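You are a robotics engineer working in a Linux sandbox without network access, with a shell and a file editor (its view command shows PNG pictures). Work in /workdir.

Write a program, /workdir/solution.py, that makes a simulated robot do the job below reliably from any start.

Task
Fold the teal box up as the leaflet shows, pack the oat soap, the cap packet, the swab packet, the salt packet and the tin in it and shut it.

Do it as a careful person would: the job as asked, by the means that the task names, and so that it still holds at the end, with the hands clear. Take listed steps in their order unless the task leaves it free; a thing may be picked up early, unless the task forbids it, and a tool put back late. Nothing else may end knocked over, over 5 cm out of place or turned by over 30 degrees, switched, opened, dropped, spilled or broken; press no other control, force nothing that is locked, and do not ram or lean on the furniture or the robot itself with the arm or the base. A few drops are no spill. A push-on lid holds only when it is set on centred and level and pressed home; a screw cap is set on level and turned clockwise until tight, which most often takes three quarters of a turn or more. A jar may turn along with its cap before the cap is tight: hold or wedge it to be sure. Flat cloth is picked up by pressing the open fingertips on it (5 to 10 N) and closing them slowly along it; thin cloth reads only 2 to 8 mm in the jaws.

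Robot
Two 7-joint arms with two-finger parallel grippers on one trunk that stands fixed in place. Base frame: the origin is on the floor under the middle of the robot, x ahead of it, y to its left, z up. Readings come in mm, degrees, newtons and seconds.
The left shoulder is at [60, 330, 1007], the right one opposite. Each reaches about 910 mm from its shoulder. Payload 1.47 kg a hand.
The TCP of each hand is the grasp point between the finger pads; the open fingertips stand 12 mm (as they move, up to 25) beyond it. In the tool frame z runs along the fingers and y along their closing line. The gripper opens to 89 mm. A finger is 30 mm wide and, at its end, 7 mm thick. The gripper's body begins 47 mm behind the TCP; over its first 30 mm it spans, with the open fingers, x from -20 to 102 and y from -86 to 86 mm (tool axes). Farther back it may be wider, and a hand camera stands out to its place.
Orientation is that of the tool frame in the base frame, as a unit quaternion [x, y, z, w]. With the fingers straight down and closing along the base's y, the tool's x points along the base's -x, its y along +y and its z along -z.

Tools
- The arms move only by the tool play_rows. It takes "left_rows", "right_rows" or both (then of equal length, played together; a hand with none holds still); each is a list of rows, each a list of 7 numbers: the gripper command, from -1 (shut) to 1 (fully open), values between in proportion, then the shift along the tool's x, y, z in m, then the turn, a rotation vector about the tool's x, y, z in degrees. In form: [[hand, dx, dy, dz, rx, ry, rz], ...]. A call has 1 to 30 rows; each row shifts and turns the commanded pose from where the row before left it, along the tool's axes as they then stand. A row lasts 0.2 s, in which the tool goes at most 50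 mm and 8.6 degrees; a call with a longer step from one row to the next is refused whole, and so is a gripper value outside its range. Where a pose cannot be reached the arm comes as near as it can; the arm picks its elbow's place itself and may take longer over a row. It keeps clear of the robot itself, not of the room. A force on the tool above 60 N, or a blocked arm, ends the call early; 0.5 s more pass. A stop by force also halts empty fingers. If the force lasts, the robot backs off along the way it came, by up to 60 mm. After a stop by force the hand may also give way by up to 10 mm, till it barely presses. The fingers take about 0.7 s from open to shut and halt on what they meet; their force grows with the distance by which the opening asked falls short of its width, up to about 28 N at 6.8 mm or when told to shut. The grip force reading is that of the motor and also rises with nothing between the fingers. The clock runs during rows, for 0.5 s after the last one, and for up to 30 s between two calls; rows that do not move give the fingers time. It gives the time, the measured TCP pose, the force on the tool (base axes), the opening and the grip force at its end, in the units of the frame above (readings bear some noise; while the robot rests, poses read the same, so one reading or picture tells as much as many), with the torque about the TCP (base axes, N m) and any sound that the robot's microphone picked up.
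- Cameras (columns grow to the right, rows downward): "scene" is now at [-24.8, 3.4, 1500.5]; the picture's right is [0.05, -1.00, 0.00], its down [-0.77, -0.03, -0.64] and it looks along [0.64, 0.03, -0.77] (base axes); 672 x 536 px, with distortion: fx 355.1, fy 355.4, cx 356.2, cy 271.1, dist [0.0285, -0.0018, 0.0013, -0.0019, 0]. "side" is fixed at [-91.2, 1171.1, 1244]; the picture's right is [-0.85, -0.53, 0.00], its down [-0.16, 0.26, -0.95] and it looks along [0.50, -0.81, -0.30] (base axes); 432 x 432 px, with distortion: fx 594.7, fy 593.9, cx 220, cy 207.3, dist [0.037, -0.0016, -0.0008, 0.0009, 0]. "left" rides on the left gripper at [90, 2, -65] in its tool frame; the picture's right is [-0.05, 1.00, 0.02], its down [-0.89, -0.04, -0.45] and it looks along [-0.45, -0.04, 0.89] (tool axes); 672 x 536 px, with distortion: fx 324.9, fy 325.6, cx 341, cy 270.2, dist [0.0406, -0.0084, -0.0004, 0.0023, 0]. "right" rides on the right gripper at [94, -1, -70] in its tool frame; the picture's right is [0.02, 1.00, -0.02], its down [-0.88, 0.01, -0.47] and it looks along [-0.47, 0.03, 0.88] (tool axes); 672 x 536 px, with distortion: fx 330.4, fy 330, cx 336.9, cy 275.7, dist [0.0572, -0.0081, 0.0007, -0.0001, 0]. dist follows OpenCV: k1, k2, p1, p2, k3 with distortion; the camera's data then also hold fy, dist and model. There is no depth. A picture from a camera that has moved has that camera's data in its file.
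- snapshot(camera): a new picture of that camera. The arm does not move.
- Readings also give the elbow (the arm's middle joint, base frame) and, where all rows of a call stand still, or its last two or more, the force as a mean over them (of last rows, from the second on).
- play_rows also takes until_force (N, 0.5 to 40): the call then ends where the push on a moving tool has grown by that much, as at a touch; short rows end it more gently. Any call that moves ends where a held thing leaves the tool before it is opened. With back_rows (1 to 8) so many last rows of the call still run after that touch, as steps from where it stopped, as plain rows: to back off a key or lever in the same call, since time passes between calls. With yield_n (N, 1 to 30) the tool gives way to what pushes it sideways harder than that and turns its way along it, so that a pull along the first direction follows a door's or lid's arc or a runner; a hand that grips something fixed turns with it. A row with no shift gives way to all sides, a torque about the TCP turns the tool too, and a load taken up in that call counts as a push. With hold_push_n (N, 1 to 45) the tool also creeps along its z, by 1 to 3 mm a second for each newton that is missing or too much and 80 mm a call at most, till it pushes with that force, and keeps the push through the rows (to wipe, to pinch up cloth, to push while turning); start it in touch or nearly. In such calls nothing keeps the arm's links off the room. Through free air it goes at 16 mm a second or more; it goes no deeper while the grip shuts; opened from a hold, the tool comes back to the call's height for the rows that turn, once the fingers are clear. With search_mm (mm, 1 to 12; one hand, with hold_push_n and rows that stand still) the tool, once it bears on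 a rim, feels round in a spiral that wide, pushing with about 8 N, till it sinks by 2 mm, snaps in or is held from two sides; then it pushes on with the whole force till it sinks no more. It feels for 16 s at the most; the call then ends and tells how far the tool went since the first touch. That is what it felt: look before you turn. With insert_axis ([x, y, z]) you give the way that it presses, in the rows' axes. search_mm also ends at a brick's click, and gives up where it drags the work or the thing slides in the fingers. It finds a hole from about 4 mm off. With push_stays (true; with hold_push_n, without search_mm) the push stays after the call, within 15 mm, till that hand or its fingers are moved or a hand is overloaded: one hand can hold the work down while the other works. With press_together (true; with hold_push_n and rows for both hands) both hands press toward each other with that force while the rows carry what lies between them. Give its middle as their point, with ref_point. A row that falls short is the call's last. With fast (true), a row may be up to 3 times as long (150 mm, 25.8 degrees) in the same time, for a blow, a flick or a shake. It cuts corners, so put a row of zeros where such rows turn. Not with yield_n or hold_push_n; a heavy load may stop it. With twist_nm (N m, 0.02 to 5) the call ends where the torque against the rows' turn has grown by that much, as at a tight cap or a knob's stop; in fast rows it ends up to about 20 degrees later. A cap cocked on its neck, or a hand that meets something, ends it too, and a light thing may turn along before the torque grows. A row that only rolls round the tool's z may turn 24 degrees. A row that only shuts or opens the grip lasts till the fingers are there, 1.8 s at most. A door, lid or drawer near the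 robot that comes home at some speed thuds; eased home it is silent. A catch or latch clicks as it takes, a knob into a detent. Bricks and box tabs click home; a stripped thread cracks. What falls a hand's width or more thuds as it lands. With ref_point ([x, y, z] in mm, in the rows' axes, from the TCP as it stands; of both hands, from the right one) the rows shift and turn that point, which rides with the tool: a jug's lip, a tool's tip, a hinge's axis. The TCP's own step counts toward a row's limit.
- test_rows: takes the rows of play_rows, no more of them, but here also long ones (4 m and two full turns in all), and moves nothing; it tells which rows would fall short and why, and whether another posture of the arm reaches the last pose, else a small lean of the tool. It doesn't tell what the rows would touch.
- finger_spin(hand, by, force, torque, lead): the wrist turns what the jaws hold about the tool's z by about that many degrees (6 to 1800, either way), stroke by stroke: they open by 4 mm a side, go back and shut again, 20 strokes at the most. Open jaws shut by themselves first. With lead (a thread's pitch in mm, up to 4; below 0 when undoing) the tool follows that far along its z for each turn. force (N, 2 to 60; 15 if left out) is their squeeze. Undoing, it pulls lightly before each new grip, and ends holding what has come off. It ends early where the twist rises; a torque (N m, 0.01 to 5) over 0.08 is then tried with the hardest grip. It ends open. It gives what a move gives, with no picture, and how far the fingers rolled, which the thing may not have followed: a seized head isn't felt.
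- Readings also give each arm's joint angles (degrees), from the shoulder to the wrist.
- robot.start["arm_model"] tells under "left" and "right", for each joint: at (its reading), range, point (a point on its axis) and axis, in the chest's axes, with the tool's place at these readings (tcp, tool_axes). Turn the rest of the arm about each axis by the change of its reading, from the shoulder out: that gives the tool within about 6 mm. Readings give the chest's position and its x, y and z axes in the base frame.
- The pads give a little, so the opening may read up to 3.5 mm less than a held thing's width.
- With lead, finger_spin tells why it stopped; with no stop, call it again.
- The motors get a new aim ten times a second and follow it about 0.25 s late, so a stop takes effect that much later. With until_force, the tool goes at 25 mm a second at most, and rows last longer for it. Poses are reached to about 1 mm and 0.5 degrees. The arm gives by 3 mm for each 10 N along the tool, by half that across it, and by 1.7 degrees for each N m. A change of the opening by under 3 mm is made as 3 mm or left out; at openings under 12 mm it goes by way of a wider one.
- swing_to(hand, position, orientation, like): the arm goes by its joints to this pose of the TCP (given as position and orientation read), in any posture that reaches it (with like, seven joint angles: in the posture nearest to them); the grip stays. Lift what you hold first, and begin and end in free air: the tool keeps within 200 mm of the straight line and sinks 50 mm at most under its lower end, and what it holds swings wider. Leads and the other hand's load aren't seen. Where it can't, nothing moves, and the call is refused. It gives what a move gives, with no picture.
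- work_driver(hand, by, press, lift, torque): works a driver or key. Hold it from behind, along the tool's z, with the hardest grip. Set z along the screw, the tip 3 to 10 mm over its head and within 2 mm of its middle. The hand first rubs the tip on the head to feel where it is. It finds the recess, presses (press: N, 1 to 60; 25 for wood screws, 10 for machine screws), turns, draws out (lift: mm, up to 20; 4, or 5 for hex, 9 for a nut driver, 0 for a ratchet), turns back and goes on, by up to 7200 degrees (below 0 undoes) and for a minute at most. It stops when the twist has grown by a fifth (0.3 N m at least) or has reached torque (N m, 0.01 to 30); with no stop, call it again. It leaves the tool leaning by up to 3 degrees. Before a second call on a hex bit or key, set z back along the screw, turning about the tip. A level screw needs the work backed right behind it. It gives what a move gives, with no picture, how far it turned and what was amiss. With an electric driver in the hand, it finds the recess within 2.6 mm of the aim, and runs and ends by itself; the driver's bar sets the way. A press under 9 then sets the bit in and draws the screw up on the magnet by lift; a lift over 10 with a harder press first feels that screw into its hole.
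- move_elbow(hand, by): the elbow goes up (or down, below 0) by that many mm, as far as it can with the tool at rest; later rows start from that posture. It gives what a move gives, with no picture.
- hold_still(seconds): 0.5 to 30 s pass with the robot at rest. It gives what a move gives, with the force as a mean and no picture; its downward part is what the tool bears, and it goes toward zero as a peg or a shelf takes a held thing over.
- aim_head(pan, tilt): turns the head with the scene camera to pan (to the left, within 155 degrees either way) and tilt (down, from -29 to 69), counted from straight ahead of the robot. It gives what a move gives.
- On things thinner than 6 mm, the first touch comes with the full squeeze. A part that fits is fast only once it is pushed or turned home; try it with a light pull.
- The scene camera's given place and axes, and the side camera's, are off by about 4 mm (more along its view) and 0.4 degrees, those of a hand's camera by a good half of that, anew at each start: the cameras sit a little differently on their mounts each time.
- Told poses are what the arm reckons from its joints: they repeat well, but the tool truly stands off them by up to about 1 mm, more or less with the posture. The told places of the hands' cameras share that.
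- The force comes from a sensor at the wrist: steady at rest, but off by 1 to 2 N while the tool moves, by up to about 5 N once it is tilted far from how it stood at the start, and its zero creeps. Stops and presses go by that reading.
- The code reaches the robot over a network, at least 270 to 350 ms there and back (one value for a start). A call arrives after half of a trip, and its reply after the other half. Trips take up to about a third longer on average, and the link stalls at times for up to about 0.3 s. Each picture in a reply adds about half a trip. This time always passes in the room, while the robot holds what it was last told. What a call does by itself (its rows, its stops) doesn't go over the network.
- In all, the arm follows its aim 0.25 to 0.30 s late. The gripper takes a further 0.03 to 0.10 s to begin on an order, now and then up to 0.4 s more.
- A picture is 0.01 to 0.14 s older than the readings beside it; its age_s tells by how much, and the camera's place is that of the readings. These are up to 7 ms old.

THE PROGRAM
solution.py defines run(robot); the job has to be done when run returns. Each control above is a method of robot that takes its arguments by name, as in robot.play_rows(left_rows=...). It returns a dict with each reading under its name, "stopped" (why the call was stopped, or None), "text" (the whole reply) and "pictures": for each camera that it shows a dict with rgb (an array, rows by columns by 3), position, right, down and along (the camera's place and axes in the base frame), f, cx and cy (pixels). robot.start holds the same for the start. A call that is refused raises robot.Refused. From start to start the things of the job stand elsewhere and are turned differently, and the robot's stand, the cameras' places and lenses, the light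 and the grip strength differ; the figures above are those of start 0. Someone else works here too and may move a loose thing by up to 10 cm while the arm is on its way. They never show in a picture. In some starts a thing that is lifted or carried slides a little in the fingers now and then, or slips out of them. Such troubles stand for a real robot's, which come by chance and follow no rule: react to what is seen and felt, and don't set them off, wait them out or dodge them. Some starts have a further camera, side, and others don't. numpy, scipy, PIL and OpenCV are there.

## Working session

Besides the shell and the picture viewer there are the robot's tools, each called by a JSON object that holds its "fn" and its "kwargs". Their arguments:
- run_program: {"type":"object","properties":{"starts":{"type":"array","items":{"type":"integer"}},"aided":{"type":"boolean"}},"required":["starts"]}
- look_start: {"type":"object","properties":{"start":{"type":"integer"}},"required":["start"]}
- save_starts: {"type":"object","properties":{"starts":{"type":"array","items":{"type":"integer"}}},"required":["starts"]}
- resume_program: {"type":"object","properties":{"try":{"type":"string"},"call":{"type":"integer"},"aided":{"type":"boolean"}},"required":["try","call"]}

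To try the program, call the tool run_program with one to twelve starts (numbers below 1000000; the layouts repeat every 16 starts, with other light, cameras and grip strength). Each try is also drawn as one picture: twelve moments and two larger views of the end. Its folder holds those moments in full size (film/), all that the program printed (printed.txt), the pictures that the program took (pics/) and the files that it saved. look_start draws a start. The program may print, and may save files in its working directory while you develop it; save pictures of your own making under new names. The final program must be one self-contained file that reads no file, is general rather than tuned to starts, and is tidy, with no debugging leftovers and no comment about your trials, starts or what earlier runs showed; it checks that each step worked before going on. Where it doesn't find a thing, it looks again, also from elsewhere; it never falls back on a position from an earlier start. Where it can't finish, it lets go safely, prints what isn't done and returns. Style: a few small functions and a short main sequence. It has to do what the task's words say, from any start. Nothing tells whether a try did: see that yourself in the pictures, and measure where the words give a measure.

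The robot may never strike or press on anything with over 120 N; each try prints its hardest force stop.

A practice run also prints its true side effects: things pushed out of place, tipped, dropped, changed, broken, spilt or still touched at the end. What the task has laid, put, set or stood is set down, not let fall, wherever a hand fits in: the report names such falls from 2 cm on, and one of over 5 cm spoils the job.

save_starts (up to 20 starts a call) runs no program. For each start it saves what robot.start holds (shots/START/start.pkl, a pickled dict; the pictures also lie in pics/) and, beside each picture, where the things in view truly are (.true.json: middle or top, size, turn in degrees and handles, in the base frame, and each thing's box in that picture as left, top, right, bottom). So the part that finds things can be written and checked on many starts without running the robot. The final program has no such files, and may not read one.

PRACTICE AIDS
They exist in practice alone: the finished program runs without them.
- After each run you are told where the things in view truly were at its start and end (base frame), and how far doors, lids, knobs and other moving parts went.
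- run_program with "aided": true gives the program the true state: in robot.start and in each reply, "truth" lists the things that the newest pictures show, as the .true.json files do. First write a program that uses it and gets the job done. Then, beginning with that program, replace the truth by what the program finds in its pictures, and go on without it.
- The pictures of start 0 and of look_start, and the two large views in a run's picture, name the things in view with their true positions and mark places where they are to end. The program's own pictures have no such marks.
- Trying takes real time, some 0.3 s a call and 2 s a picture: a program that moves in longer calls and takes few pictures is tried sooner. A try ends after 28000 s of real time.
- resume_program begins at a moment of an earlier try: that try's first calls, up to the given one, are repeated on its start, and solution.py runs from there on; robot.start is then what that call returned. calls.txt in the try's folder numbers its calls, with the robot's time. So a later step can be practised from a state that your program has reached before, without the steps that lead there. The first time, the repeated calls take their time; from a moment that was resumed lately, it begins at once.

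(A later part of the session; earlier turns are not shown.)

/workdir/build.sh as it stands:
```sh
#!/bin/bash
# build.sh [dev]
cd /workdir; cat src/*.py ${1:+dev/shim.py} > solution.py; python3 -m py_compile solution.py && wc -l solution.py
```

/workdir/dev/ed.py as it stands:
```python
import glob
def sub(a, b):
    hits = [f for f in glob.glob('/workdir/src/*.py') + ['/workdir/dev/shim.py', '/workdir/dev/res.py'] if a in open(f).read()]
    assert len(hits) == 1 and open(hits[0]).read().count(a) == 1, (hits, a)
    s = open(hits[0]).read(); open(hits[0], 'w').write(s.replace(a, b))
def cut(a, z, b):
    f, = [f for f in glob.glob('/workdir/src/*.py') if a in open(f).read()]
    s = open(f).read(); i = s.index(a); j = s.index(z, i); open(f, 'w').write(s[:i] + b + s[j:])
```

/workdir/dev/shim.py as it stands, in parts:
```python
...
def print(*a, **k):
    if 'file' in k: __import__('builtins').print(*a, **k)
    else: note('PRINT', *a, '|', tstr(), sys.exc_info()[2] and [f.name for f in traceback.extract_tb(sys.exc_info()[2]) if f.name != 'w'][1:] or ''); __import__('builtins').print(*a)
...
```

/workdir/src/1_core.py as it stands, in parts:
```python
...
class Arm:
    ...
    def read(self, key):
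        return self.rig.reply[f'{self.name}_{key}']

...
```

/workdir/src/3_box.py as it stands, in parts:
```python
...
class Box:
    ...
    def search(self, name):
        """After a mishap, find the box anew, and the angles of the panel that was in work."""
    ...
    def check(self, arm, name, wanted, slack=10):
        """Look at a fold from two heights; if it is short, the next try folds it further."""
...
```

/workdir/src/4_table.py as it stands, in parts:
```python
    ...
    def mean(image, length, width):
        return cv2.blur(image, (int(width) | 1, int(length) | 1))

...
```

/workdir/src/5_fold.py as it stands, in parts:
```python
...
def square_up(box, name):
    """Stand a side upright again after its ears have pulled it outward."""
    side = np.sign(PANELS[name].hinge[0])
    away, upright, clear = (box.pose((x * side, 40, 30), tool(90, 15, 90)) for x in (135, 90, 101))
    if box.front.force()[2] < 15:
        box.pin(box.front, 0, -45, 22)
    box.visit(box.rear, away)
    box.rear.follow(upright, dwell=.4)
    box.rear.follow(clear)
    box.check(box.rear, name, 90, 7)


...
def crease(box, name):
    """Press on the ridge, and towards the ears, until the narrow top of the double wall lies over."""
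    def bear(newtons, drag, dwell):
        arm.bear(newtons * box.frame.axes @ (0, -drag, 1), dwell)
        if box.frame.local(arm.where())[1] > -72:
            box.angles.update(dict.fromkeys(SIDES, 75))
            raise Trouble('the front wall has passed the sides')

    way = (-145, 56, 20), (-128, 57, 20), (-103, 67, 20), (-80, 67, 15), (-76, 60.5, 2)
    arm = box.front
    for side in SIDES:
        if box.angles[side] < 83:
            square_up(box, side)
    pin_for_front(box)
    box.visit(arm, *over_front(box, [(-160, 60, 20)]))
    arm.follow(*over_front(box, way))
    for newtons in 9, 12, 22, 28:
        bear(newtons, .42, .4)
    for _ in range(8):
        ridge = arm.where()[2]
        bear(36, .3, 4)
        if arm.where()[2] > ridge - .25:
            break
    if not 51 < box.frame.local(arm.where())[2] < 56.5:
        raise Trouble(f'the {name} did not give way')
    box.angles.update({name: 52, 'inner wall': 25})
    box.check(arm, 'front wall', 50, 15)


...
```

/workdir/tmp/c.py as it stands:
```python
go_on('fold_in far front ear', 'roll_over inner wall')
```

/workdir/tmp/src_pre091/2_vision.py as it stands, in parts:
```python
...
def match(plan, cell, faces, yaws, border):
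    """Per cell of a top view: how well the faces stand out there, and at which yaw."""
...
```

```bash
cd /workdir && cat dev/margins.py; python3 dev/margins.py runs/080_* runs/081_* runs/086_* runs/089_* runs/090_* 2>&1 | cut -c1-200 | head -60
```

```text
exec(open('/workdir/dev/off.py').read())
import re, os
from multiprocessing import Pool
cv2.setNumThreads(1)
def job(d):
    R=rec(os.path.basename(d)); by={r['n']:r for r in R}; out=[]; step=''; lines=[]
    for l in open(d+'/log.txt'):
        if m:=re.search(r'===== (\w+)',l): step=m[1]
        if m:=re.match(r'\[(\d+) t\d+\] measure ([a-z ]+) (-?[\d.]+) ',l): lines.append((int(m[1]),m[2],float(m[3]),step))
    for i,(n,name,val,step) in enumerate(lines):
        if n not in by or 'check' not in by[n]['who']: continue
        r=by[n]; k=[x['n'] for x in R].index(n)
        views=[view(R[k-1]),view(r)]; b=fake_box(r)
        if lines[i-1][0]==n: b.measure(lines[i-1][1],views)
        angles=np.arange(-30,109,1.5)
        moving = [other for other in PANELS if other == name or name in creases(other) and b.angles[other] > -10]
        shapes=[[*map(b.frame.world,box_faces({**b.angles,name:a},moving))] for a in angles]
        s=[likeness(v,shapes) for v in views]; t=tang(r,name)
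        out.append((os.path.basename(d),n,step+' '+name,t,angles,s))
    return out
ds=sorted(sum([glob.glob(f'/workdir/runs/{p}_start*') for p in sys.argv[1:]],[]))
with Pool(os.cpu_count()) as p: res=sum(p.map(job,ds),[])
rows=[]
for d,n,name,t,a,s in res:
    S=sum(s); good=S[abs(a-t)<5].max(); far=abs(a-t)>9; rows.append((good-S[far].max(),good,a[far][S[far].argmax()],t,d,n,name))
for r in sorted(rows)[:28]: print([round(float(x),2) for x in r[:4]],*r[4:])
print(len(rows))
0
```

```bash
cd /workdir && cat > dev/merr.py <<'EOF'
import re,sys,glob,numpy as np,collections
AB = {'far side': 'fS', 'near side': 'nS', 'far front ear': 'fFE', 'near front ear': 'nFE', 'far back ear': 'fBE', 'near back ear': 'nBE', 'front wall': 'FW', 'wall top': 'WT', 'inner wall': 'IW', 'back wall': 'BW', 'lid': 'LID', 'far wing': 'fW', 'near wing': 'nW', 'flap': 'FL'}
D=collections.defaultdict(list)
for p in sys.argv[1:]:
  for d in sorted(glob.glob(f'/workdir/runs/{p}_start*')):
    step=''
    if d.endswith('090_start407'): continue
    for l in open(d+'/log.txt'):
        if m:=re.search(r'===== (\w+)',l): step=m[1]
        if m:=re.match(r'\[(\d+) t\d+\] measure ([a-z ]+) (-?[\d.]+) ',l):
            if t:=re.search(r'\b'+AB[m[2]]+r'=(-?\d+)',l): D[step,m[2]].append((float(m[3]),int(t[1])))
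for k,v in D.items():
    v=np.array(v); e=v[:,0]-v[:,1]
    print(k,len(v),'err mean %.1f sd %.1f'%(e.mean(),e.std()),'lowest meas',np.sort(v[:,0])[:5],'lowest true',np.sort(v[:,1])[:3],'worst',np.sort(e)[[0,1%len(e),-2%len(e),-1]])
EOF
python3 dev/merr.py 076 078 080 081 086 089 090
```

```text
('fold_up', 'near side') 60 err mean 3.3 sd 5.2 lowest meas [ 1.5  6.   7.5 88.5 90. ] lowest true [4. 8. 8.] worst [-6.5 -0.5 19.  20. ]
('fold_up', 'far side') 57 err mean 0.7 sd 1.0 lowest meas [87. 87. 87. 87. 87.] lowest true [87. 87. 87.] worst [-2. -1.  2.  2.]
('fold_in', 'near side') 119 err mean 1.7 sd 1.5 lowest meas [76.5 76.5 76.5 78.  78. ] lowest true [75. 76. 76.] worst [-3.5 -1.5  5.5  6. ]
('fold_in', 'near front ear') 63 err mean -2.0 sd 13.7 lowest meas [28.5 30.  31.5 85.5 87. ] lowest true [85. 87. 87.] worst [-64.5 -62.    5.    5.5]
('fold_in', 'far side') 114 err mean -0.4 sd 1.6 lowest meas [72.  73.5 73.5 73.5 73.5] lowest true [74. 74. 75.] worst [-4.5 -4.   3.   5. ]
('fold_in', 'far front ear') 57 err mean 0.7 sd 2.1 lowest meas [81.  82.5 82.5 82.5 82.5] lowest true [82. 83. 83.] worst [-4.5 -3.5  4.5  6. ]
('fold_in', 'near back ear') 57 err mean -0.6 sd 1.5 lowest meas [87.  87.  88.5 88.5 88.5] lowest true [89. 89. 89.] worst [-3.5 -3.5  2.5  3. ]
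('fold_in', 'far back ear') 57 err mean -2.6 sd 1.2 lowest meas [84. 84. 84. 84. 84.] lowest true [86. 87. 87.] worst [-5.5 -4.5  0.   3. ]
('square_up', 'far side') 59 err mean -2.4 sd 2.1 lowest meas [75. 84. 84. 84. 84.] lowest true [88. 88. 88.] worst [-14.   -5.    2.    2.5]
('square_up', 'near side') 58 err mean 0.1 sd 2.1 lowest meas [84. 87. 87. 87. 87.] lowest true [88. 88. 88.] worst [-7.  -3.   4.5  5. ]
('wedge_up', 'front wall') 57 err mean 0.4 sd 1.2 lowest meas [40.5 40.5 42.  42.  42. ] lowest true [38. 40. 41.] worst [-2.  -2.   3.   3.5]
('crease', 'front wall') 57 err mean 1.7 sd 1.3 lowest meas [51.  51.  51.  52.5 52.5] lowest true [52. 52. 52.] worst [-1.  -1.   3.5  5. ]
('roll_over', 'front wall') 65 err mean 0.9 sd 1.2 lowest meas [49.5 51.  51.  52.5 52.5] lowest true [49. 52. 52.] worst [-2.5 -1.   3.5  6.5]
('fold_up', 'far wing') 56 err mean 2.6 sd 1.6 lowest meas [96. 96. 96. 96. 96.] lowest true [94. 94. 94.] worst [ 1.   1.   6.5 11.5]
('fold_up', 'near wing') 56 err mean 4.2 sd 4.1 lowest meas [94.5 94.5 96.  96.  96. ] lowest true [93. 93. 93.] worst [-0.5  0.  13.  14. ]
('fold_up', 'flap') 56 err mean -1.6 sd 1.4 lowest meas [43.5 45.  46.5 46.5 46.5] lowest true [46. 46. 48.] worst [-4.5 -4.   1.   1.5]
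('touch_up', 'far wing') 56 err mean 4.7 sd 3.3 lowest meas [90.  93.  94.5 94.5 94.5] lowest true [93. 94. 94.] worst [-4. -1. 14. 14.]
('touch_up', 'near wing') 56 err mean 4.7 sd 3.5 lowest meas [96. 96. 96. 96. 96.] lowest true [93. 93. 93.] worst [ 0.  0. 13. 13.]
('shut', 'lid') 53 err mean 0.7 sd 13.8 lowest meas [54.  54.  55.5 55.5 55.5] lowest true [22. 22. 60.] worst [-11.   -9.5  33.   86. ]
('roll_over', 'wall top') 6 err mean 12.1 sd 9.1 lowest meas [36.  40.5 58.5 64.5 67.5] lowest true [37. 37. 37.] worst [-1.   3.5 14.5 27.5]
('roll_over', 'inner wall') 6 err mean -15.0 sd 13.1 lowest meas [25.5 25.5 25.5 27.  60. ] lowest true [44. 45. 47.] worst [-34.  -21.5  -2.    5.5]
('shut', 'back wall') 2 err mean 66.0 sd 1.5 lowest meas [103.5 106.5] lowest true [39. 39.] worst [64.5 67.5 64.5 67.5]
```

```bash
cd /workdir && cat > tmp/e.py <<'EOF'
exec(open('/workdir/dev/ed.py').read())
sub("box.check(box.rear, name, 90, 7)", "box.check(box.rear, name, 90)")
sub("if box.angles[side] < 83:", "if box.angles[side] < 80:")
EOF
python3 tmp/e.py; echo "go_on('crease wall top', 'roll_over inner wall')" > tmp/c.py && python3 dev/res.py 090_start407 299 tmp/c.py
```

```text
1505 solution.py
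```

{"fn": "resume_program", "kwargs": {"try": "090_start407", "call": 299, "aided": true}}

```text
start 407: the program ran to its end; ended at 747 s after 36 calls; force stops 0; side effects: guest box is still touched; guest box roll is still touched; picture: runs/092_start407/film.png
truly, at the start (base frame, mm): teal box middle [589.0, 94.0, 738.0], turned -5.0 degrees; oat soap middle [426.0, 431.0, 747.0], turned 139.0 degrees; teal box inside top [589.0, 95.0, 739.0], turned -5.0 degrees; cap packet middle [753.0, 486.0, 746.0], turned 140.0 degrees; swab packet middle [857.0, -94.0, 745.0], turned 34.0 degrees; salt packet middle [691.0, -251.0, 747.0], turned -17.0 degrees; tin middle [517.0, -165.0, 747.0], turned -168.0 degrees; teal box left front ear middle [469.0, -11.0, 738.0], turned to -0.0 degrees (shut 90.0, open 0.0); teal box inner wall middle [574.0, -78.0, 738.0], turned to -0.0 degrees (shut 90.0, open 0.0); teal box wall top middle [577.0, -49.0, 738.0], turned to -0.0 degrees (shut 90.0, open 0.0); teal box front wall middle [579.0, -20.0, 738.0], turned to -0.0 degrees (shut 90.0, open 0.0); teal box left back ear middle [488.0, 216.0, 738.0], turned to 0.0 degrees (shut 90.0, open 0.0); teal box left side middle [478.0, 103.0, 738.0], turned to -0.0 degrees (shut 90.0, open 0.0); teal box left lid wing middle [506.0, 330.0, 738.0], turned to 0.0 degrees (shut 90.0, open 0.0); teal box back wall middle [598.0, 208.0, 738.0], turned to -0.0 degrees (shut 90.0, open 0.0); teal box right front ear middle [689.0, -29.0, 738.0], turned to -0.0 degrees (shut 90.0, open 0.0)
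truly, at the end (base frame, mm): teal box middle [496.0, -120.0, 738.0], turned 5.0 degrees; oat soap middle [398.0, 503.0, 747.0], turned 138.0 degrees; teal box inside top [496.0, -118.0, 739.0], turned 5.0 degrees; cap packet middle [577.0, 540.0, 746.0], turned 142.0 degrees; swab packet middle [857.0, -94.0, 745.0], turned 34.0 degrees; salt packet middle [667.0, -427.0, 747.0], turned -18.0 degrees; tin middle [541.0, -438.0, 747.0], turned -169.0 degrees; teal box wall top middle [504.0, -204.0, 792.0], turned to 88.4 degrees (shut 90.0, open 0.0); teal box inner wall middle [503.0, -201.0, 765.0], turned to 90.8 degrees (shut 90.0, open 0.0); teal box front wall middle [504.0, -207.0, 765.0], turned to 89.5 degrees (shut 90.0, open 0.0); teal box left back ear middle [434.0, -42.0, 765.0], turned to 94.2 degrees (shut 90.0, open 0.0); teal box left front ear middle [449.0, -209.0, 765.0], turned to 89.6 degrees (shut 90.0, open 0.0); teal box back wall middle [487.0, -6.0, 738.0], turned to 0.0 degrees (shut 90.0, open 0.0); teal box right back ear middle [544.0, -31.0, 764.0], turned to 90.4 degrees (shut 90.0, open 0.0); teal box right front ear middle [558.0, -200.0, 764.0], turned to 89.6 degrees (shut 90.0, open 0.0); teal box left side middle [413.0, -127.0, 765.0], turned to 89.2 degrees (shut 90.0, open 0.0)
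truly, parts that move: teal box left front ear turns from 90 (shut) to 0 (open) degrees: -0 at the start, -0 to 104.7 on the way, 89.6 at the end; teal box inner wall turns from 90 (shut) to 0 (open) degrees: -0 at the start, -0 to 117.2 on the way, 90.8 at the end; teal box wall top turns from 90 (shut) to 0 (open) degrees: -0 at the start, -0 to 90.8 on the way, 88.4 at the end; teal box front wall turns from 90 (shut) to 0 (open) degrees: -0 at the start, -0 to 91.2 on the way, 89.5 at the end; teal box left back ear turns from 90 (shut) to 0 (open) degrees: 0 at the start, -9.5 to 163.5 on the way, 94.2 at the end; teal box left side turns from 90 (shut) to 0 (open) degrees: -0 at the start, -0 to 91.5 on the way, 89.2 at the end; teal box left lid wing turns from 90 (shut) to 0 (open) degrees: 0 at the start, 0 to 0 on the way, 0 at the end; teal box back wall turns from 90 (shut) to 0 (open) degrees: -0 at the start, -0 to 0.4 on the way, 0 at the end
```

```bash
cd /workdir && ./build.sh dev && cp -r src tmp/src_093
```

```text
1505 solution.py
```

{"fn": "run_program", "kwargs": {"starts": [415,416,417,418,419,420,421,422], "aided": true}}

```text
start 415: the program ran to its end; ended at 1496 s after 685 calls; force stops 0; side effects: none; picture: runs/093_start415/film.png
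truly, at the start (base frame, mm): teal box middle [593.0, -50.0, 739.0], turned 29.0 degrees; oat soap middle [484.0, 389.0, 747.0], turned 43.0 degrees; teal box inside top [592.0, -49.0, 740.0], turned 29.0 degrees; cap packet middle [708.0, -395.0, 747.0], turned -154.0 degrees; swab packet middle [813.0, 369.0, 747.0], turned 36.0 degrees; salt packet middle [781.0, -259.0, 747.0], turned -27.0 degrees; tin middle [514.0, -382.0, 748.0], turned 158.0 degrees; teal box left front ear middle [551.0, -203.0, 739.0], turned to -0.0 degrees (shut 90.0, open 0.0); teal box left side middle [496.0, -103.0, 739.0], turned to -0.0 degrees (shut 90.0, open 0.0); teal box lid middle [484.0, 147.0, 739.0], turned to 0.0 degrees (shut 90.0, open 0.0); teal box left lid wing middle [394.0, 101.0, 739.0], turned to 0.0 degrees (shut 90.0, open 0.0); teal box back wall middle [538.0, 50.0, 739.0], turned to -0.0 degrees (shut 90.0, open 0.0); teal box left back ear middle [441.0, -4.0, 739.0], turned to 0.0 degrees (shut 90.0, open 0.0); teal box lid flap middle [433.0, 240.0, 739.0], turned to 0.0 degrees (shut 90.0, open 0.0); teal box wall top middle [662.0, -176.0, 739.0], turned to -0.0 degrees (shut 90.0, open 0.0); teal box right lid wing middle [571.0, 199.0, 739.0], turned to 0.0 degrees (shut 90.0, open 0.0)
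truly, at the end (base frame, mm): teal box middle [467.0, -120.0, 739.0], turned -4.0 degrees; oat soap middle [423.0, -143.0, 749.0], turned -95.0 degrees; teal box inside top [467.0, -119.0, 740.0], turned -4.0 degrees; cap packet middle [437.0, -68.0, 749.0], turned 85.0 degrees; swab packet middle [465.0, -147.0, 749.0], turned -95.0 degrees; salt packet middle [510.0, -149.0, 749.0], turned -95.0 degrees; tin middle [508.0, -73.0, 750.0], turned 115.0 degrees
truly, parts that move: teal box left front ear turns from 90 (shut) to 0 (open) degrees: -0 at the start, -46.5 to 160.4 on the way, 89.6 at the end; teal box left side turns from 90 (shut) to 0 (open) degrees: -0 at the start, -0 to 154.3 on the way, 90.4 at the end; teal box lid turns from 90 (shut) to 0 (open) degrees: 0 at the start, -2.5 to 92.4 on the way, 92.4 at the end; teal box left lid wing turns from 90 (shut) to 0 (open) degrees: 0 at the start, 0 to 160.2 on the way, 93.8 at the end; teal box back wall turns from 90 (shut) to 0 (open) degrees: -0 at the start, -0.1 to 90.6 on the way, 88.9 at the end; teal box left back ear turns from 90 (shut) to 0 (open) degrees: 0 at the start, -46.4 to 165.5 on the way, 95 at the end; teal box lid flap turns from 90 (shut) to 0 (open) degrees: 0 at the start, 0 to 104.3 on the way, 87.7 at the end; teal box wall top turns from 90 (shut) to 0 (open) degrees: -0 at the start, -0.1 to 98.9 on the way, 88.7 at the end
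The box is folded, packed and shut.

start 416: the program ran to its end; ended at 1584 s after 750 calls; force stops 0; side effects: none; picture: runs/093_start416/film.png
truly, at the start (base frame, mm): teal box middle [584.0, 24.0, 744.0], turned 27.0 degrees; oat soap middle [700.0, 462.0, 752.0], turned 68.0 degrees; teal box inside top [583.0, 25.0, 745.0], turned 27.0 degrees; cap packet middle [617.0, -381.0, 752.0], turned -132.0 degrees; swab packet middle [457.0, 432.0, 752.0], turned 65.0 degrees; salt packet middle [766.0, -243.0, 753.0], turned 56.0 degrees; tin middle [596.0, -233.0, 752.0], turned 86.0 degrees; teal box left lid wing middle [389.0, 181.0, 744.0], turned to 0.0 degrees (shut 90.0, open 0.0); teal box lid middle [481.0, 224.0, 744.0], turned to 0.0 degrees (shut 90.0, open 0.0); teal box left back ear middle [434.0, 75.0, 744.0], turned to 0.0 degrees (shut 90.0, open 0.0); teal box back wall middle [531.0, 126.0, 744.0], turned to -0.0 degrees (shut 90.0, open 0.0); teal box lid flap middle [432.0, 319.0, 744.0], turned to 0.0 degrees (shut 90.0, open 0.0); teal box right lid wing middle [569.0, 274.0, 744.0], turned to 0.0 degrees (shut 90.0, open 0.0); teal box left side middle [485.0, -26.0, 744.0], turned to -0.0 degrees (shut 90.0, open 0.0); teal box left front ear middle [538.0, -127.0, 744.0], turned to -0.0 degrees (shut 90.0, open 0.0); teal box right back ear middle [630.0, 176.0, 744.0], turned to 0.0 degrees (shut 90.0, open 0.0)
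truly, at the end (base frame, mm): teal box middle [446.0, -123.0, 744.0], turned -2.0 degrees; oat soap middle [398.0, -147.0, 754.0], turned 89.0 degrees; teal box inside top [446.0, -122.0, 745.0], turned -2.0 degrees; cap packet middle [412.0, -72.0, 754.0], turned 178.0 degrees; swab packet middle [441.0, -151.0, 754.0], turned -92.0 degrees; salt packet middle [489.0, -146.0, 755.0], turned 90.0 degrees; tin middle [481.0, -72.0, 754.0], turned 65.0 degrees
truly, parts that move: teal box left lid wing turns from 90 (shut) to 0 (open) degrees: 0 at the start, 0 to 161.4 on the way, 94.4 at the end; teal box lid turns from 90 (shut) to 0 (open) degrees: 0 at the start, -1.8 to 92.9 on the way, 92.9 at the end; teal box left back ear turns from 90 (shut) to 0 (open) degrees: 0 at the start, -27.7 to 164 on the way, 89.5 at the end; teal box back wall turns from 90 (shut) to 0 (open) degrees: -0 at the start, -0.1 to 90.5 on the way, 87.8 at the end; teal box lid flap turns from 90 (shut) to 0 (open) degrees: 0 at the start, 0 to 103.6 on the way, 87 at the end; teal box right lid wing turns from 90 (shut) to 0 (open) degrees: 0 at the start, 0 to 161.1 on the way, 94.3 at the end; teal box left side turns from 90 (shut) to 0 (open) degrees: -0 at the start, -0 to 150.2 on the way, 90 at the end; teal box left front ear turns from 90 (shut) to 0 (open) degrees: -0 at the start, -27.7 to 159.7 on the way, 89.6 at the end
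A step went wrong: the jaws missed the tin.
The box is folded, packed and shut.

start 417: the program ran to its end; ended at 1474 s after 694 calls; force stops 0; side effects: none; picture: runs/093_start417/film.png
truly, at the start (base frame, mm): teal box middle [609.0, -215.0, 746.0], turned -15.0 degrees; oat soap middle [825.0, 206.0, 755.0], turned 73.0 degrees; teal box inside top [609.0, -213.0, 747.0], turned -15.0 degrees; cap packet middle [539.0, -588.0, 754.0], turned -31.0 degrees; swab packet middle [454.0, -450.0, 754.0], turned 98.0 degrees; salt packet middle [597.0, 237.0, 755.0], turned -133.0 degrees; tin middle [754.0, -457.0, 755.0], turned -32.0 degrees; teal box inner wall middle [565.0, -382.0, 746.0], turned to -0.0 degrees (shut 90.0, open 0.0); teal box left front ear middle [473.0, -297.0, 746.0], turned to -0.0 degrees (shut 90.0, open 0.0); teal box wall top middle [572.0, -353.0, 746.0], turned to -0.0 degrees (shut 90.0, open 0.0); teal box front wall middle [580.0, -325.0, 746.0], turned to -0.0 degrees (shut 90.0, open 0.0); teal box right front ear middle [687.0, -353.0, 746.0], turned to -0.0 degrees (shut 90.0, open 0.0); teal box left side middle [502.0, -186.0, 746.0], turned to -0.0 degrees (shut 90.0, open 0.0); teal box left lid wing middle [569.0, 32.0, 746.0], turned to 0.0 degrees (shut 90.0, open 0.0); teal box left back ear middle [531.0, -77.0, 746.0], turned to 0.0 degrees (shut 90.0, open 0.0); teal box right side middle [716.0, -243.0, 746.0], turned to -0.0 degrees (shut 90.0, open 0.0)
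truly, at the end (base frame, mm): teal box middle [514.0, -121.0, 746.0], turned -5.0 degrees; oat soap middle [466.0, -143.0, 757.0], turned 85.0 degrees; teal box inside top [515.0, -119.0, 747.0], turned -5.0 degrees; cap packet middle [487.0, -68.0, 756.0], turned -96.0 degrees; swab packet middle [512.0, -147.0, 756.0], turned 84.0 degrees; salt packet middle [555.0, -151.0, 757.0], turned -95.0 degrees; tin middle [556.0, -76.0, 757.0], turned -124.0 degrees
truly, parts that move: teal box inner wall turns from 90 (shut) to 0 (open) degrees: -0 at the start, -0 to 105 on the way, 90.9 at the end; teal box left front ear turns from 90 (shut) to 0 (open) degrees: -0 at the start, -52.1 to 156.5 on the way, 89.6 at the end; teal box wall top turns from 90 (shut) to 0 (open) degrees: -0 at the start, -0.2 to 99.2 on the way, 88.3 at the end; teal box front wall turns from 90 (shut) to 0 (open) degrees: -0 at the start, -0 to 90.8 on the way, 89.5 at the end; teal box right front ear turns from 90 (shut) to 0 (open) degrees: -0 at the start, -27.9 to 160.2 on the way, 89.6 at the end; teal box left side turns from 90 (shut) to 0 (open) degrees: -0 at the start, -0 to 155.7 on the way, 91.3 at the end; teal box left lid wing turns from 90 (shut) to 0 (open) degrees: 0 at the start, 0 to 162.2 on the way, 95.1 at the end; teal box left back ear turns from 90 (shut) to 0 (open) degrees: 0 at the start, -52 to 160.9 on the way, 91.9 at the end
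A step went wrong: the jaws missed the salt packet.
The box is folded, packed and shut.

start 418: the program ran to its end; ended at 1556 s after 735 calls; force stops 0; side effects: none; picture: runs/093_start418/film.png
truly, at the start (base frame, mm): teal box middle [537.0, -25.0, 740.0], turned 31.0 degrees; oat soap middle [438.0, 391.0, 748.0], turned 14.0 degrees; teal box inside top [536.0, -24.0, 741.0], turned 31.0 degrees; cap packet middle [702.0, -275.0, 748.0], turned 3.0 degrees; swab packet middle [844.0, -213.0, 748.0], turned 38.0 degrees; salt packet middle [504.0, -289.0, 748.0], turned 47.0 degrees; tin middle [569.0, 358.0, 748.0], turned -33.0 degrees; teal box lid middle [422.0, 169.0, 740.0], turned to -0.0 degrees (shut 90.0, open 0.0); teal box lid flap middle [368.0, 260.0, 740.0], turned to 0.0 degrees (shut 90.0, open 0.0); teal box right lid wing middle [508.0, 223.0, 740.0], turned to 0.0 degrees (shut 90.0, open 0.0); teal box left lid wing middle [333.0, 120.0, 740.0], turned to 0.0 degrees (shut 90.0, open 0.0); teal box back wall middle [479.0, 73.0, 740.0], turned to -0.0 degrees (shut 90.0, open 0.0); teal box right back ear middle [574.0, 129.0, 740.0], turned to 0.0 degrees (shut 90.0, open 0.0); teal box left front ear middle [500.0, -179.0, 740.0], turned to -0.0 degrees (shut 90.0, open 0.0); teal box left back ear middle [384.0, 17.0, 740.0], turned to 0.0 degrees (shut 90.0, open 0.0); teal box left side middle [441.0, -81.0, 740.0], turned to 0.0 degrees (shut 90.0, open 0.0)
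truly, at the end (base frame, mm): teal box middle [495.0, -126.0, 740.0], turned 2.0 degrees; oat soap middle [459.0, -149.0, 750.0], turned -88.0 degrees; teal box inside top [495.0, -124.0, 741.0], turned 2.0 degrees; cap packet middle [460.0, -73.0, 750.0], turned -91.0 degrees; swab packet middle [500.0, -151.0, 750.0], turned -88.0 degrees; salt packet middle [540.0, -153.0, 750.0], turned 92.0 degrees; tin middle [528.0, -77.0, 750.0], turned -130.0 degrees
truly, parts that move: teal box lid turns from 90 (shut) to 0 (open) degrees: -0 at the start, -1.5 to 94.2 on the way, 94.2 at the end; teal box lid flap turns from 90 (shut) to 0 (open) degrees: 0 at the start, 0 to 102.5 on the way, 85.7 at the end; teal box right lid wing turns from 90 (shut) to 0 (open) degrees: 0 at the start, 0 to 165.4 on the way, 96.7 at the end; teal box left lid wing turns from 90 (shut) to 0 (open) degrees: 0 at the start, 0 to 163.3 on the way, 95.4 at the end; teal box back wall turns from 90 (shut) to 0 (open) degrees: -0 at the start, -0.1 to 90.5 on the way, 87.9 at the end; teal box right back ear turns from 90 (shut) to 0 (open) degrees: 0 at the start, -43 to 156.7 on the way, 89.5 at the end; teal box left front ear turns from 90 (shut) to 0 (open) degrees: -0 at the start, -47.5 to 160.2 on the way, 89.6 at the end; teal box left back ear turns from 90 (shut) to 0 (open) degrees: 0 at the start, -47.4 to 154.2 on the way, 89.6 at the end
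The box is folded, packed and shut.

start 419: the program ran to its end; ended at 1566 s after 756 calls; force stops 0; side effects: none; picture: runs/093_start419/film.png
truly, at the start (base frame, mm): teal box middle [446.0, -73.0, 750.0], turned -21.0 degrees; oat soap middle [381.0, -348.0, 759.0], turned 174.0 degrees; teal box inside top [447.0, -72.0, 751.0], turned -21.0 degrees; cap packet middle [494.0, 341.0, 758.0], turned -98.0 degrees; swab packet middle [567.0, -319.0, 759.0], turned 68.0 degrees; salt packet middle [652.0, 328.0, 759.0], turned -27.0 degrees; tin middle [627.0, -388.0, 758.0], turned -40.0 degrees; teal box right front ear middle [509.0, -219.0, 750.0], turned to -0.0 degrees (shut 90.0, open 0.0); teal box wall top middle [395.0, -207.0, 750.0], turned to -0.0 degrees (shut 90.0, open 0.0); teal box inner wall middle [385.0, -234.0, 750.0], turned to -0.0 degrees (shut 90.0, open 0.0); teal box front wall middle [406.0, -180.0, 750.0], turned to -0.0 degrees (shut 90.0, open 0.0); teal box right side middle [550.0, -113.0, 750.0], turned to -0.0 degrees (shut 90.0, open 0.0); teal box left lid wing middle [433.0, 176.0, 750.0], turned to 0.0 degrees (shut 90.0, open 0.0); teal box lid middle [527.0, 137.0, 750.0], turned to 0.0 degrees (shut 90.0, open 0.0); teal box left back ear middle [384.0, 72.0, 750.0], turned to 0.0 degrees (shut 90.0, open 0.0); teal box back wall middle [487.0, 33.0, 750.0], turned to -0.0 degrees (shut 90.0, open 0.0)
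truly, at the end (base frame, mm): teal box middle [396.0, -123.0, 750.0], turned 3.0 degrees; oat soap middle [355.0, -151.0, 761.0], turned -87.0 degrees; teal box inside top [396.0, -122.0, 751.0], turned 3.0 degrees; cap packet middle [362.0, -74.0, 760.0], turned 92.0 degrees; swab packet middle [398.0, -149.0, 761.0], turned 92.0 degrees; salt packet middle [443.0, -145.0, 761.0], turned -87.0 degrees; tin middle [431.0, -71.0, 760.0], turned -96.0 degrees; teal box wall top middle [400.0, -208.0, 804.0], turned to 89.7 degrees (shut 90.0, open 0.0)
truly, parts that move: teal box right front ear turns from 90 (shut) to 0 (open) degrees: -0 at the start, -27.7 to 157.6 on the way, 89.6 at the end; teal box wall top turns from 90 (shut) to 0 (open) degrees: -0 at the start, -0.1 to 98.4 on the way, 89.7 at the end; teal box inner wall turns from 90 (shut) to 0 (open) degrees: -0 at the start, -0 to 105.4 on the way, 89.5 at the end; teal box front wall turns from 90 (shut) to 0 (open) degrees: -0 at the start, -0 to 90.7 on the way, 89.5 at the end; teal box right side turns from 90 (shut) to 0 (open) degrees: -0 at the start, -0 to 150.2 on the way, 89.7 at the end; teal box left lid wing turns from 90 (shut) to 0 (open) degrees: 0 at the start, 0 to 162.1 on the way, 95 at the end; teal box lid turns from 90 (shut) to 0 (open) degrees: 0 at the start, -1.5 to 92 on the way, 92 at the end; teal box left back ear turns from 90 (shut) to 0 (open) degrees: 0 at the start, -48.2 to 158.8 on the way, 89.5 at the end
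A step went wrong: stopped in row 3 (right hand): the held thing left the tool; the commanded pose is now the measured one.
A step went wrong: stopped in row 8 (left hand): the held thing left the tool; the commanded pose is now the measured one.
The box is folded, packed and shut.

start 420: the program ran to its end; ended at 1526 s after 718 calls; force stops 0; side effects: none; picture: runs/093_start420/film.png
truly, at the start (base frame, mm): teal box middle [592.0, -180.0, 738.0], turned 9.0 degrees; oat soap middle [724.0, 234.0, 747.0], turned -143.0 degrees; teal box inside top [591.0, -179.0, 739.0], turned 9.0 degrees; cap packet middle [424.0, -362.0, 746.0], turned 85.0 degrees; swab packet middle [567.0, 217.0, 746.0], turned 88.0 degrees; salt packet middle [560.0, -439.0, 747.0], turned 28.0 degrees; tin middle [611.0, -552.0, 747.0], turned -173.0 degrees; teal box left front ear middle [500.0, -310.0, 738.0], turned to -0.0 degrees (shut 90.0, open 0.0); teal box inner wall middle [618.0, -351.0, 738.0], turned to -0.0 degrees (shut 90.0, open 0.0); teal box wall top middle [613.0, -322.0, 738.0], turned to -0.0 degrees (shut 90.0, open 0.0); teal box front wall middle [609.0, -293.0, 738.0], turned to -0.0 degrees (shut 90.0, open 0.0); teal box left side middle [482.0, -197.0, 738.0], turned to -0.0 degrees (shut 90.0, open 0.0); teal box right front ear middle [718.0, -276.0, 738.0], turned to -0.0 degrees (shut 90.0, open 0.0); teal box left lid wing middle [456.0, 30.0, 738.0], turned to 0.0 degrees (shut 90.0, open 0.0); teal box left back ear middle [465.0, -85.0, 738.0], turned to 0.0 degrees (shut 90.0, open 0.0); teal box right side middle [701.0, -163.0, 738.0], turned to -0.0 degrees (shut 90.0, open 0.0)
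truly, at the end (base frame, mm): teal box middle [507.0, -125.0, 738.0], turned -6.0 degrees; oat soap middle [460.0, -147.0, 749.0], turned -95.0 degrees; teal box inside top [508.0, -124.0, 739.0], turned -6.0 degrees; cap packet middle [477.0, -72.0, 748.0], turned 84.0 degrees; swab packet middle [504.0, -147.0, 748.0], turned -96.0 degrees; salt packet middle [547.0, -158.0, 749.0], turned 84.0 degrees; tin middle [548.0, -83.0, 749.0], turned 106.0 degrees
truly, parts that move: teal box left front ear turns from 90 (shut) to 0 (open) degrees: -0 at the start, -41.5 to 156.8 on the way, 89.6 at the end; teal box inner wall turns from 90 (shut) to 0 (open) degrees: -0 at the start, -0 to 103.6 on the way, 91.2 at the end; teal box wall top turns from 90 (shut) to 0 (open) degrees: -0 at the start, -0.3 to 98.8 on the way, 88 at the end; teal box front wall turns from 90 (shut) to 0 (open) degrees: -0 at the start, -0 to 90.7 on the way, 89.5 at the end; teal box left side turns from 90 (shut) to 0 (open) degrees: -0 at the start, -0 to 153.2 on the way, 89.9 at the end; teal box right front ear turns from 90 (shut) to 0 (open) degrees: -0 at the start, -28 to 157.1 on the way, 89.6 at the end; teal box left lid wing turns from 90 (shut) to 0 (open) degrees: 0 at the start, 0 to 161.6 on the way, 94.6 at the end; teal box left back ear turns from 90 (shut) to 0 (open) degrees: 0 at the start, -41.4 to 155.9 on the way, 89.6 at the end
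A step went wrong: the swab packet has moved.
The box is folded, packed and shut.

start 421: the program ran to its end; ended at 1537 s after 703 calls; force stops 0; side effects: none; picture: runs/093_start421/film.png
truly, at the start (base frame, mm): teal box middle [491.0, 7.0, 750.0], turned -21.0 degrees; oat soap middle [637.0, -168.0, 759.0], turned 4.0 degrees; teal box inside top [491.0, 8.0, 751.0], turned -21.0 degrees; cap packet middle [588.0, -345.0, 758.0], turned 9.0 degrees; swab packet middle [476.0, -343.0, 759.0], turned 18.0 degrees; salt packet middle [478.0, 422.0, 759.0], turned 35.0 degrees; tin middle [700.0, 376.0, 758.0], turned 157.0 degrees; teal box left back ear middle [429.0, 153.0, 750.0], turned to 0.0 degrees (shut 90.0, open 0.0); teal box left lid wing middle [479.0, 257.0, 750.0], turned to 0.0 degrees (shut 90.0, open 0.0); teal box back wall middle [532.0, 113.0, 750.0], turned to -0.0 degrees (shut 90.0, open 0.0); teal box lid middle [572.0, 216.0, 750.0], turned to 0.0 degrees (shut 90.0, open 0.0); teal box left side middle [388.0, 47.0, 750.0], turned to -0.0 degrees (shut 90.0, open 0.0); teal box inner wall middle [428.0, -154.0, 750.0], turned to -0.0 degrees (shut 90.0, open 0.0); teal box wall top middle [439.0, -127.0, 750.0], turned to -0.0 degrees (shut 90.0, open 0.0); teal box left front ear middle [347.0, -59.0, 750.0], turned to -0.0 degrees (shut 90.0, open 0.0); teal box front wall middle [449.0, -100.0, 750.0], turned to -0.0 degrees (shut 90.0, open 0.0)
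truly, at the end (base frame, mm): teal box middle [412.0, -127.0, 750.0], turned -7.0 degrees; oat soap middle [362.0, -148.0, 761.0], turned 82.0 degrees; teal box inside top [413.0, -126.0, 751.0], turned -7.0 degrees; cap packet middle [384.0, -72.0, 760.0], turned -99.0 degrees; swab packet middle [409.0, -153.0, 761.0], turned 82.0 degrees; salt packet middle [450.0, -157.0, 761.0], turned -98.0 degrees; tin middle [456.0, -83.0, 760.0], turned 54.0 degrees; teal box wall top middle [402.0, -211.0, 804.0], turned to 88.5 degrees (shut 90.0, open 0.0)
truly, parts that move: teal box left back ear turns from 90 (shut) to 0 (open) degrees: 0 at the start, -36.6 to 156.7 on the way, 89.5 at the end; teal box left lid wing turns from 90 (shut) to 0 (open) degrees: 0 at the start, 0 to 160.2 on the way, 93.9 at the end; teal box back wall turns from 90 (shut) to 0 (open) degrees: -0 at the start, -0.4 to 90.5 on the way, 87.8 at the end; teal box lid turns from 90 (shut) to 0 (open) degrees: 0 at the start, -1.5 to 93.1 on the way, 93.1 at the end; teal box left side turns from 90 (shut) to 0 (open) degrees: -0 at the start, -0 to 152.1 on the way, 89.8 at the end; teal box inner wall turns from 90 (shut) to 0 (open) degrees: -0 at the start, -0 to 103.9 on the way, 90.7 at the end; teal box wall top turns from 90 (shut) to 0 (open) degrees: -0 at the start, -0 to 99.9 on the way, 88.5 at the end; teal box left front ear turns from 90 (shut) to 0 (open) degrees: -0 at the start, -36.7 to 159.3 on the way, 89.6 at the end
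The box is folded, packed and shut.

start 422: the program ran to its end; ended at 1515 s after 714 calls; force stops 0; side effects: none; picture: runs/093_start422/film.png
truly, at the start (base frame, mm): teal box middle [436.0, 95.0, 739.0], turned 148.0 degrees; oat soap middle [443.0, 344.0, 748.0], turned 109.0 degrees; teal box inside top [435.0, 94.0, 740.0], turned 148.0 degrees; cap packet middle [556.0, 359.0, 747.0], turned -136.0 degrees; swab packet middle [576.0, -490.0, 747.0], turned 170.0 degrees; salt packet middle [702.0, -255.0, 748.0], turned 19.0 degrees; tin middle [408.0, -312.0, 748.0], turned 176.0 degrees; teal box front wall middle [496.0, 192.0, 739.0], turned to -0.0 degrees (shut 90.0, open 0.0); teal box left lid wing middle [402.0, -153.0, 739.0], turned to 0.0 degrees (shut 90.0, open 0.0); teal box right side middle [342.0, 153.0, 739.0], turned to -0.0 degrees (shut 90.0, open 0.0); teal box wall top middle [511.0, 217.0, 739.0], turned to -0.0 degrees (shut 90.0, open 0.0); teal box right front ear middle [402.0, 250.0, 739.0], turned to -0.0 degrees (shut 90.0, open 0.0); teal box inner wall middle [527.0, 242.0, 739.0], turned to -0.0 degrees (shut 90.0, open 0.0); teal box left back ear middle [470.0, -59.0, 739.0], turned to 0.0 degrees (shut 90.0, open 0.0); teal box left side middle [530.0, 37.0, 739.0], turned to -0.0 degrees (shut 90.0, open 0.0); teal box left front ear middle [590.0, 134.0, 739.0], turned to -0.0 degrees (shut 90.0, open 0.0)
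truly, at the end (base frame, mm): teal box middle [406.0, 118.0, 739.0], turned 178.0 degrees; oat soap middle [362.0, 146.0, 750.0], turned 88.0 degrees; teal box inside top [406.0, 117.0, 740.0], turned 178.0 degrees; cap packet middle [371.0, 68.0, 749.0], turned -92.0 degrees; swab packet middle [406.0, 144.0, 749.0], turned -92.0 degrees; salt packet middle [453.0, 143.0, 750.0], turned 88.0 degrees; tin middle [441.0, 63.0, 750.0], turned -6.0 degrees
truly, parts that move: teal box front wall turns from 90 (shut) to 0 (open) degrees: -0 at the start, -0 to 90.8 on the way, 89.5 at the end; teal box left lid wing turns from 90 (shut) to 0 (open) degrees: 0 at the start, 0 to 162.3 on the way, 95.7 at the end; teal box right side turns from 90 (shut) to 0 (open) degrees: -0 at the start, -0 to 156.7 on the way, 91.2 at the end; teal box wall top turns from 90 (shut) to 0 (open) degrees: -0 at the start, -0 to 98.7 on the way, 88.7 at the end; teal box right front ear turns from 90 (shut) to 0 (open) degrees: -0 at the start, -56.1 to 162 on the way, 89.6 at the end; teal box inner wall turns from 90 (shut) to 0 (open) degrees: -0 at the start, -0 to 98.8 on the way, 90.6 at the end; teal box left back ear turns from 90 (shut) to 0 (open) degrees: 0 at the start, -33.9 to 168.3 on the way, 93.3 at the end; teal box left side turns from 90 (shut) to 0 (open) degrees: -0 at the start, -0 to 151.6 on the way, 89.6 at the end
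A step went wrong: the fingers met something on their way.
The box is folded, packed and shut.
```

```bash
cd /workdir; grep -B4 -A8 "jaws missed" runs/093_start416/detail.txt | cut -c1-190 | sed 's/q\[[^]]*\]//'; echo; grep -B7 -A3 "jaws missed" runs/093_start417/detail.txt | cut -c1-190| sed 's/q\[[^]]*\]//'; grep -h "grip \|found \(tin\|salt\)" runs/093_start41[67]/log.txt | cut -c1-150; grep -B3 "fingers met" runs/093_start422/detail.txt | cut -c1-250
```

```text
53 t120 move_thing/pick_up R [-105.2 -235.8 2.2] F[-0.4 0.1 0.2] g31   (array([ 1.4, -0.4,  0.3]), -0.1, 0)
54 t122 move_thing/set_down R [-105.2 -235.8 2.2] F[-0.4 0.1 0.1] g40   (array([ 1.4, -0.4,  0.3]), -0.1, 0)
55 t124 move_thing/set_down R [-104.9 -235.2 62.8] F[-0.2 0.1 0.2] g40   (array([ 1.4, -0.4,  0.3]), -0.1, 0)
56 t126 set_down/rise R [-105.1 -235.1 256.2] F[-0. -0.1 -0.4] g40   (array([ 1.4, -0.4,  0.3]), -0.1, 0)
[56 t126] PRINT A step went wrong: the jaws missed the tin. |  ['clear_away', 'move_thing', 'move_thing', 'pick_up']
57 t129 park/settle R [-490.8 -406.7 306.3] F[-0. 0.1 0. ] g40   (array([ 1.4, -0.4,  0.3]), -0.1, 0)
60 t134 stand_by/settle R [ -0.4 -141.4 240.8] F[-0.1 -0.3 0.1] g40   (array([ 3.1, -1.5,  0.3]), -0.1, 0)
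62 t138 stand_by/settle L [ 0.2 289.2 240.2] F[-0.3 -0.1 0.1] g89   (array([ 3.1, -1.5,  0.3]), -0.1, 0)
[66 t140] locate 0.0 914 [ 2.1 -1. ] 0.1 err [ 1.  -0.5  0.3] -0.2 0
[66 t140] measure back wall 0.0 | 
[69 t140] locate 0.0 922 [-0. -0.] -0.0 err [ 1.  -0.5  0.3] -0.2 0
70 t146 stand_by/settle R [ -0.1 -139.6 239.6] F[-0.1 0.3 0. ] g40   (array([ 1. , -0.5,  0.3]), -0.2, 0)
72 t149 stand_by/settle L [ -0.1 290.3 240.4] F[-0.4 -0.1 0.5] g89   (array([ 1. , -0.5,  0.3]), -0.2, 0)

560 t1217 pick_up/feel_to L [ 47. 478.6 0.4] F[-0.4 0.2 0.4] g76  fBE=87 BW=31 fW=95 FL=53 nBE=92 nW=95 (array([-0.9,  0.8, -0.7]), 0.7, 0)
561 t1219 move_thing/pick_up L [ 47.1 478.3 0.7] F[-0.4 0.1 0.5] g55  fBE=87 BW=31 fW=95 FL=53 nBE=92 nW=95 (array([-0.9,  0.8, -0.7]), 0.7, 0)
562 t1221 move_thing/pick_up L [ 47.1 478.4 0.7] F[-0.4 0.2 0.4] g52  fBE=87 BW=31 fW=95 FL=53 nBE=92 nW=95 (array([-0.9,  0.8, -0.7]), 0.7, 0)
563 t1223 move_thing/pick_up L [ 47.1 478.4 0.7] F[-0.5 0.1 0.4] g49  fBE=87 BW=31 fW=95 FL=53 nBE=92 nW=95 (array([-0.9,  0.8, -0.7]), 0.7, 0)
564 t1225 move_thing/set_down L [ 47.1 478.3 0.7] F[-0.3 0.1 0.5] g58  fBE=87 BW=31 fW=95 FL=53 nBE=92 nW=95 (array([-0.9,  0.8, -0.7]), 0.7, 0)
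565 t1228 move_thing/set_down L [ 47.4 478.3 59.9] F[-0.7 -0.2 0.5] g58  fBE=87 BW=31 fW=95 FL=53 nBE=92 nW=95 (array([-0.9,  0.8, -0.7]), 0.7, 0)
566 t1230 set_down/rise L [ 46.6 478.9 254.5] F[-0.6 -0.3 0.2] g58  fW=95 FL=53 nW=95 (array([-0.9,  0.8, -0.7]), 0.7, 0)
[566 t1230] PRINT A step went wrong: the jaws missed the salt packet. | fBE=87 BW=31 fW=95 FL=53 nBE=92 nW=95 ['pack', 'move_thing', 'move_thing', 'pick_up']
567 t1232 park/settle L [-252.9 658.3 303.4] F[-0.6 -0.1 0.1] g58   (array([-0.9,  0.8, -0.7]), 0.7, 0)
570 t1237 stand_by/settle R [ -0.3 -139.4 240.2] F[-0.2 -0. -0.3] g89  fS=89 fFE=90 fBE=87 FW=90 WT=88 IW=91 nS=91 nFE=90 nBE=92 (array([ 1.2, -0.7, -0.7]), 0.7, 0
572 t1241 stand_by/settle L [ -0. 291.8 240.1] F[-0.7 -0.3 0.2] g58  fFE=90 FW=90 WT=88 IW=91 fW=95 FL=53 nFE=90 nW=95 (array([ 1.2, -0.7, -0.7]), 0.7, 0)
[33 t80] grip cap packet est 50.1 asked 46.1 gap 49.3 N 9.5 ('s', 3.9)
[47 t104] found tin 0.89 [-0.8  0.5 -9.1] [-106.  -235.8   -0.8] -36
[86 t167] found tin 0.89 [-0.5  0.9 -9.1] [ -38.3 -258.3   -0.8] -45
[90 t178] grip tin est 40.5 asked 37.4 gap 41.8 N 18.0 ('s', 4.6)
[100 t200] found tin 0.86 [ 0.7  0.4 -9.1] [-331.5 -360.9   -0.8] -66
[110 t224] grip swab packet est 31.8 asked 27.8 gap 31.7 N 10.4 ('s', 4.2)
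[130 t258] found salt packet 0.94 [ -1.5   2.  -10.1] [  39.8 -320.8   -0.8] 30
[533 t1122] grip cap packet est 50.1 asked 46.1 gap 49.7 N 10.5 ('s', 3.9)
[551 t1156] found tin 0.87 [ 0.7  0.4 -9.1] [  33.5 -330.    -0.8] -25
[555 t1168] grip tin est 40.5 asked 37.4 gap 41.0 N 18.0 ('s', 4.6)
[566 t1195] found tin 0.93 [ -1.6   0.5 -11.1] [35.8 49.4 -0.8] -49
[579 t1222] grip swab packet est 31.8 asked 27.8 gap 31.7 N 10.7 ('s', 4.2)
[605 t1280] grip oat soap est 61.0 asked 57.0 gap 58.3 N 3.0 ('s', 2.0)
[625 t1325] found salt packet 0.94 [ -2.    1.1 -10.1] [ 333.8 -116.6   -0.8] 58
[629 t1337] grip salt packet est 54.2 asked 52.0 gap 55.1 N 10.8 ('s', 4.0)
[639 t1357] found salt packet 0.96 [ -0.5   1.3 -10.1] [ 157.7 -330.    -0.8] 58
[643 t1368] grip salt packet est 54.2 asked 50.2 gap 54.7 N 15.5 ('s', 5.8)
[653 t1391] found salt packet 0.99 [ -1.2   1.  -12.1] [ 44.1 -25.2  -0.8] 88
[667 t1410] found tin 0.93 [ -1.2   1.2 -11.1] [34.6 50.1 -0.8] -54
[688 t1441] found salt packet 0.99 [ -1.2   1.  -12.1] [ 43.1 -25.2  -0.8] -89
[32 t80] found tin 0.91 [ 0.5 -0.7 -9.1] [ 202.4 -199.5   -0.8] -60
[46 t104] found salt packet 0.88 [ 1.2 -2.  -9.1] [-125.   430.6   -0.8] 63
[50 t118] grip salt packet est 54.2 asked 55.5 gap 58.9 N 7.9 ('s', 3.5)
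[60 t135] found salt packet 0.87 [ 0.9 -2.1 -9.1] [-143.6  547.6   -0.8] 63
[455 t978] grip cap packet est 50.1 asked 46.1 gap 49.5 N 8.4 ('s', 3.9)
[472 t1012] found tin 0.91 [ 0.5 -0.7 -9.1] [ 274.6 -313.7   -0.8] -72
[476 t1025] grip tin est 42.0 asked 38.0 gap 44.5 N 16.8 ('s', 7.0)
[487 t1051] found tin 0.91 [  0.2   0.4 -11.1] [40.3 48.  -0.8] -57
[498 t1073] grip swab packet est 31.8 asked 27.8 gap 31.2 N 8.0 ('s', 3.2)
[521 t1123] grip oat soap est 63.1 asked 59.1 gap 63.2 N 9.6 ('s', 3.9)
[535 t1155] grip oat soap est 63.1 asked 59.1 gap 62.8 N 10.7 ('s', 3.9)
[557 t1206] found salt packet 0.87 [ 0.9 -2.1 -9.1] [ 46.7 479.6  -0.8] 54
[596 t1270] found salt packet 0.89 [ 1.6 -1.7 -9.1] [ 28.2 394.9  -0.8] 54
[600 t1282] grip salt packet est 54.2 asked 54.5 gap 58.5 N 10.4 ('s', 4.5)
[613 t1313] found salt packet 0.93 [ -1.5   0.8 -11.1] [ 41.  -26.3  -0.8] 90
[627 t1333] found tin 0.91 [  0.2   0.4 -11.1] [37.  48.7 -0.8] -60
[648 t1363] found salt packet 0.93 [ -1.5   0.8 -11.1] [ 40.2 -26.2  -0.8] 90
34 t82 move_thing/set_down L [ -36.6 -289.8 10.9] F[-0.1 -0.2 0.1] g81 q[-2, 23, -1, 122, 1, 35, 41]  (array([-0.2,  0.1, -0.1]), -0.1, 0)
35 t84 move_thing/set_down L [ -36.8 -289.6 71. ] F[-0.1 -0.4 0.2] g81 q[-2, 16, -2, 121, 1, 43, 41]  (array([-0.2,  0.1, -0.1]), -0.1, 0)
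36 t86 set_down/rise L [ -37.5 -289.4 260.8] F[-0.1 -0. 0.3] g81 q[-1, 3, -2, 104, 0, 73, 41]  (array([-0.2,  0.1, -0.1]), -0.1, 0)
[36 t86] PRINT A step went wrong: the fingers met something on their way. |  ['clear_away', 'move_thing', 'move_thing', 'pick_up', 'feel_to']
```

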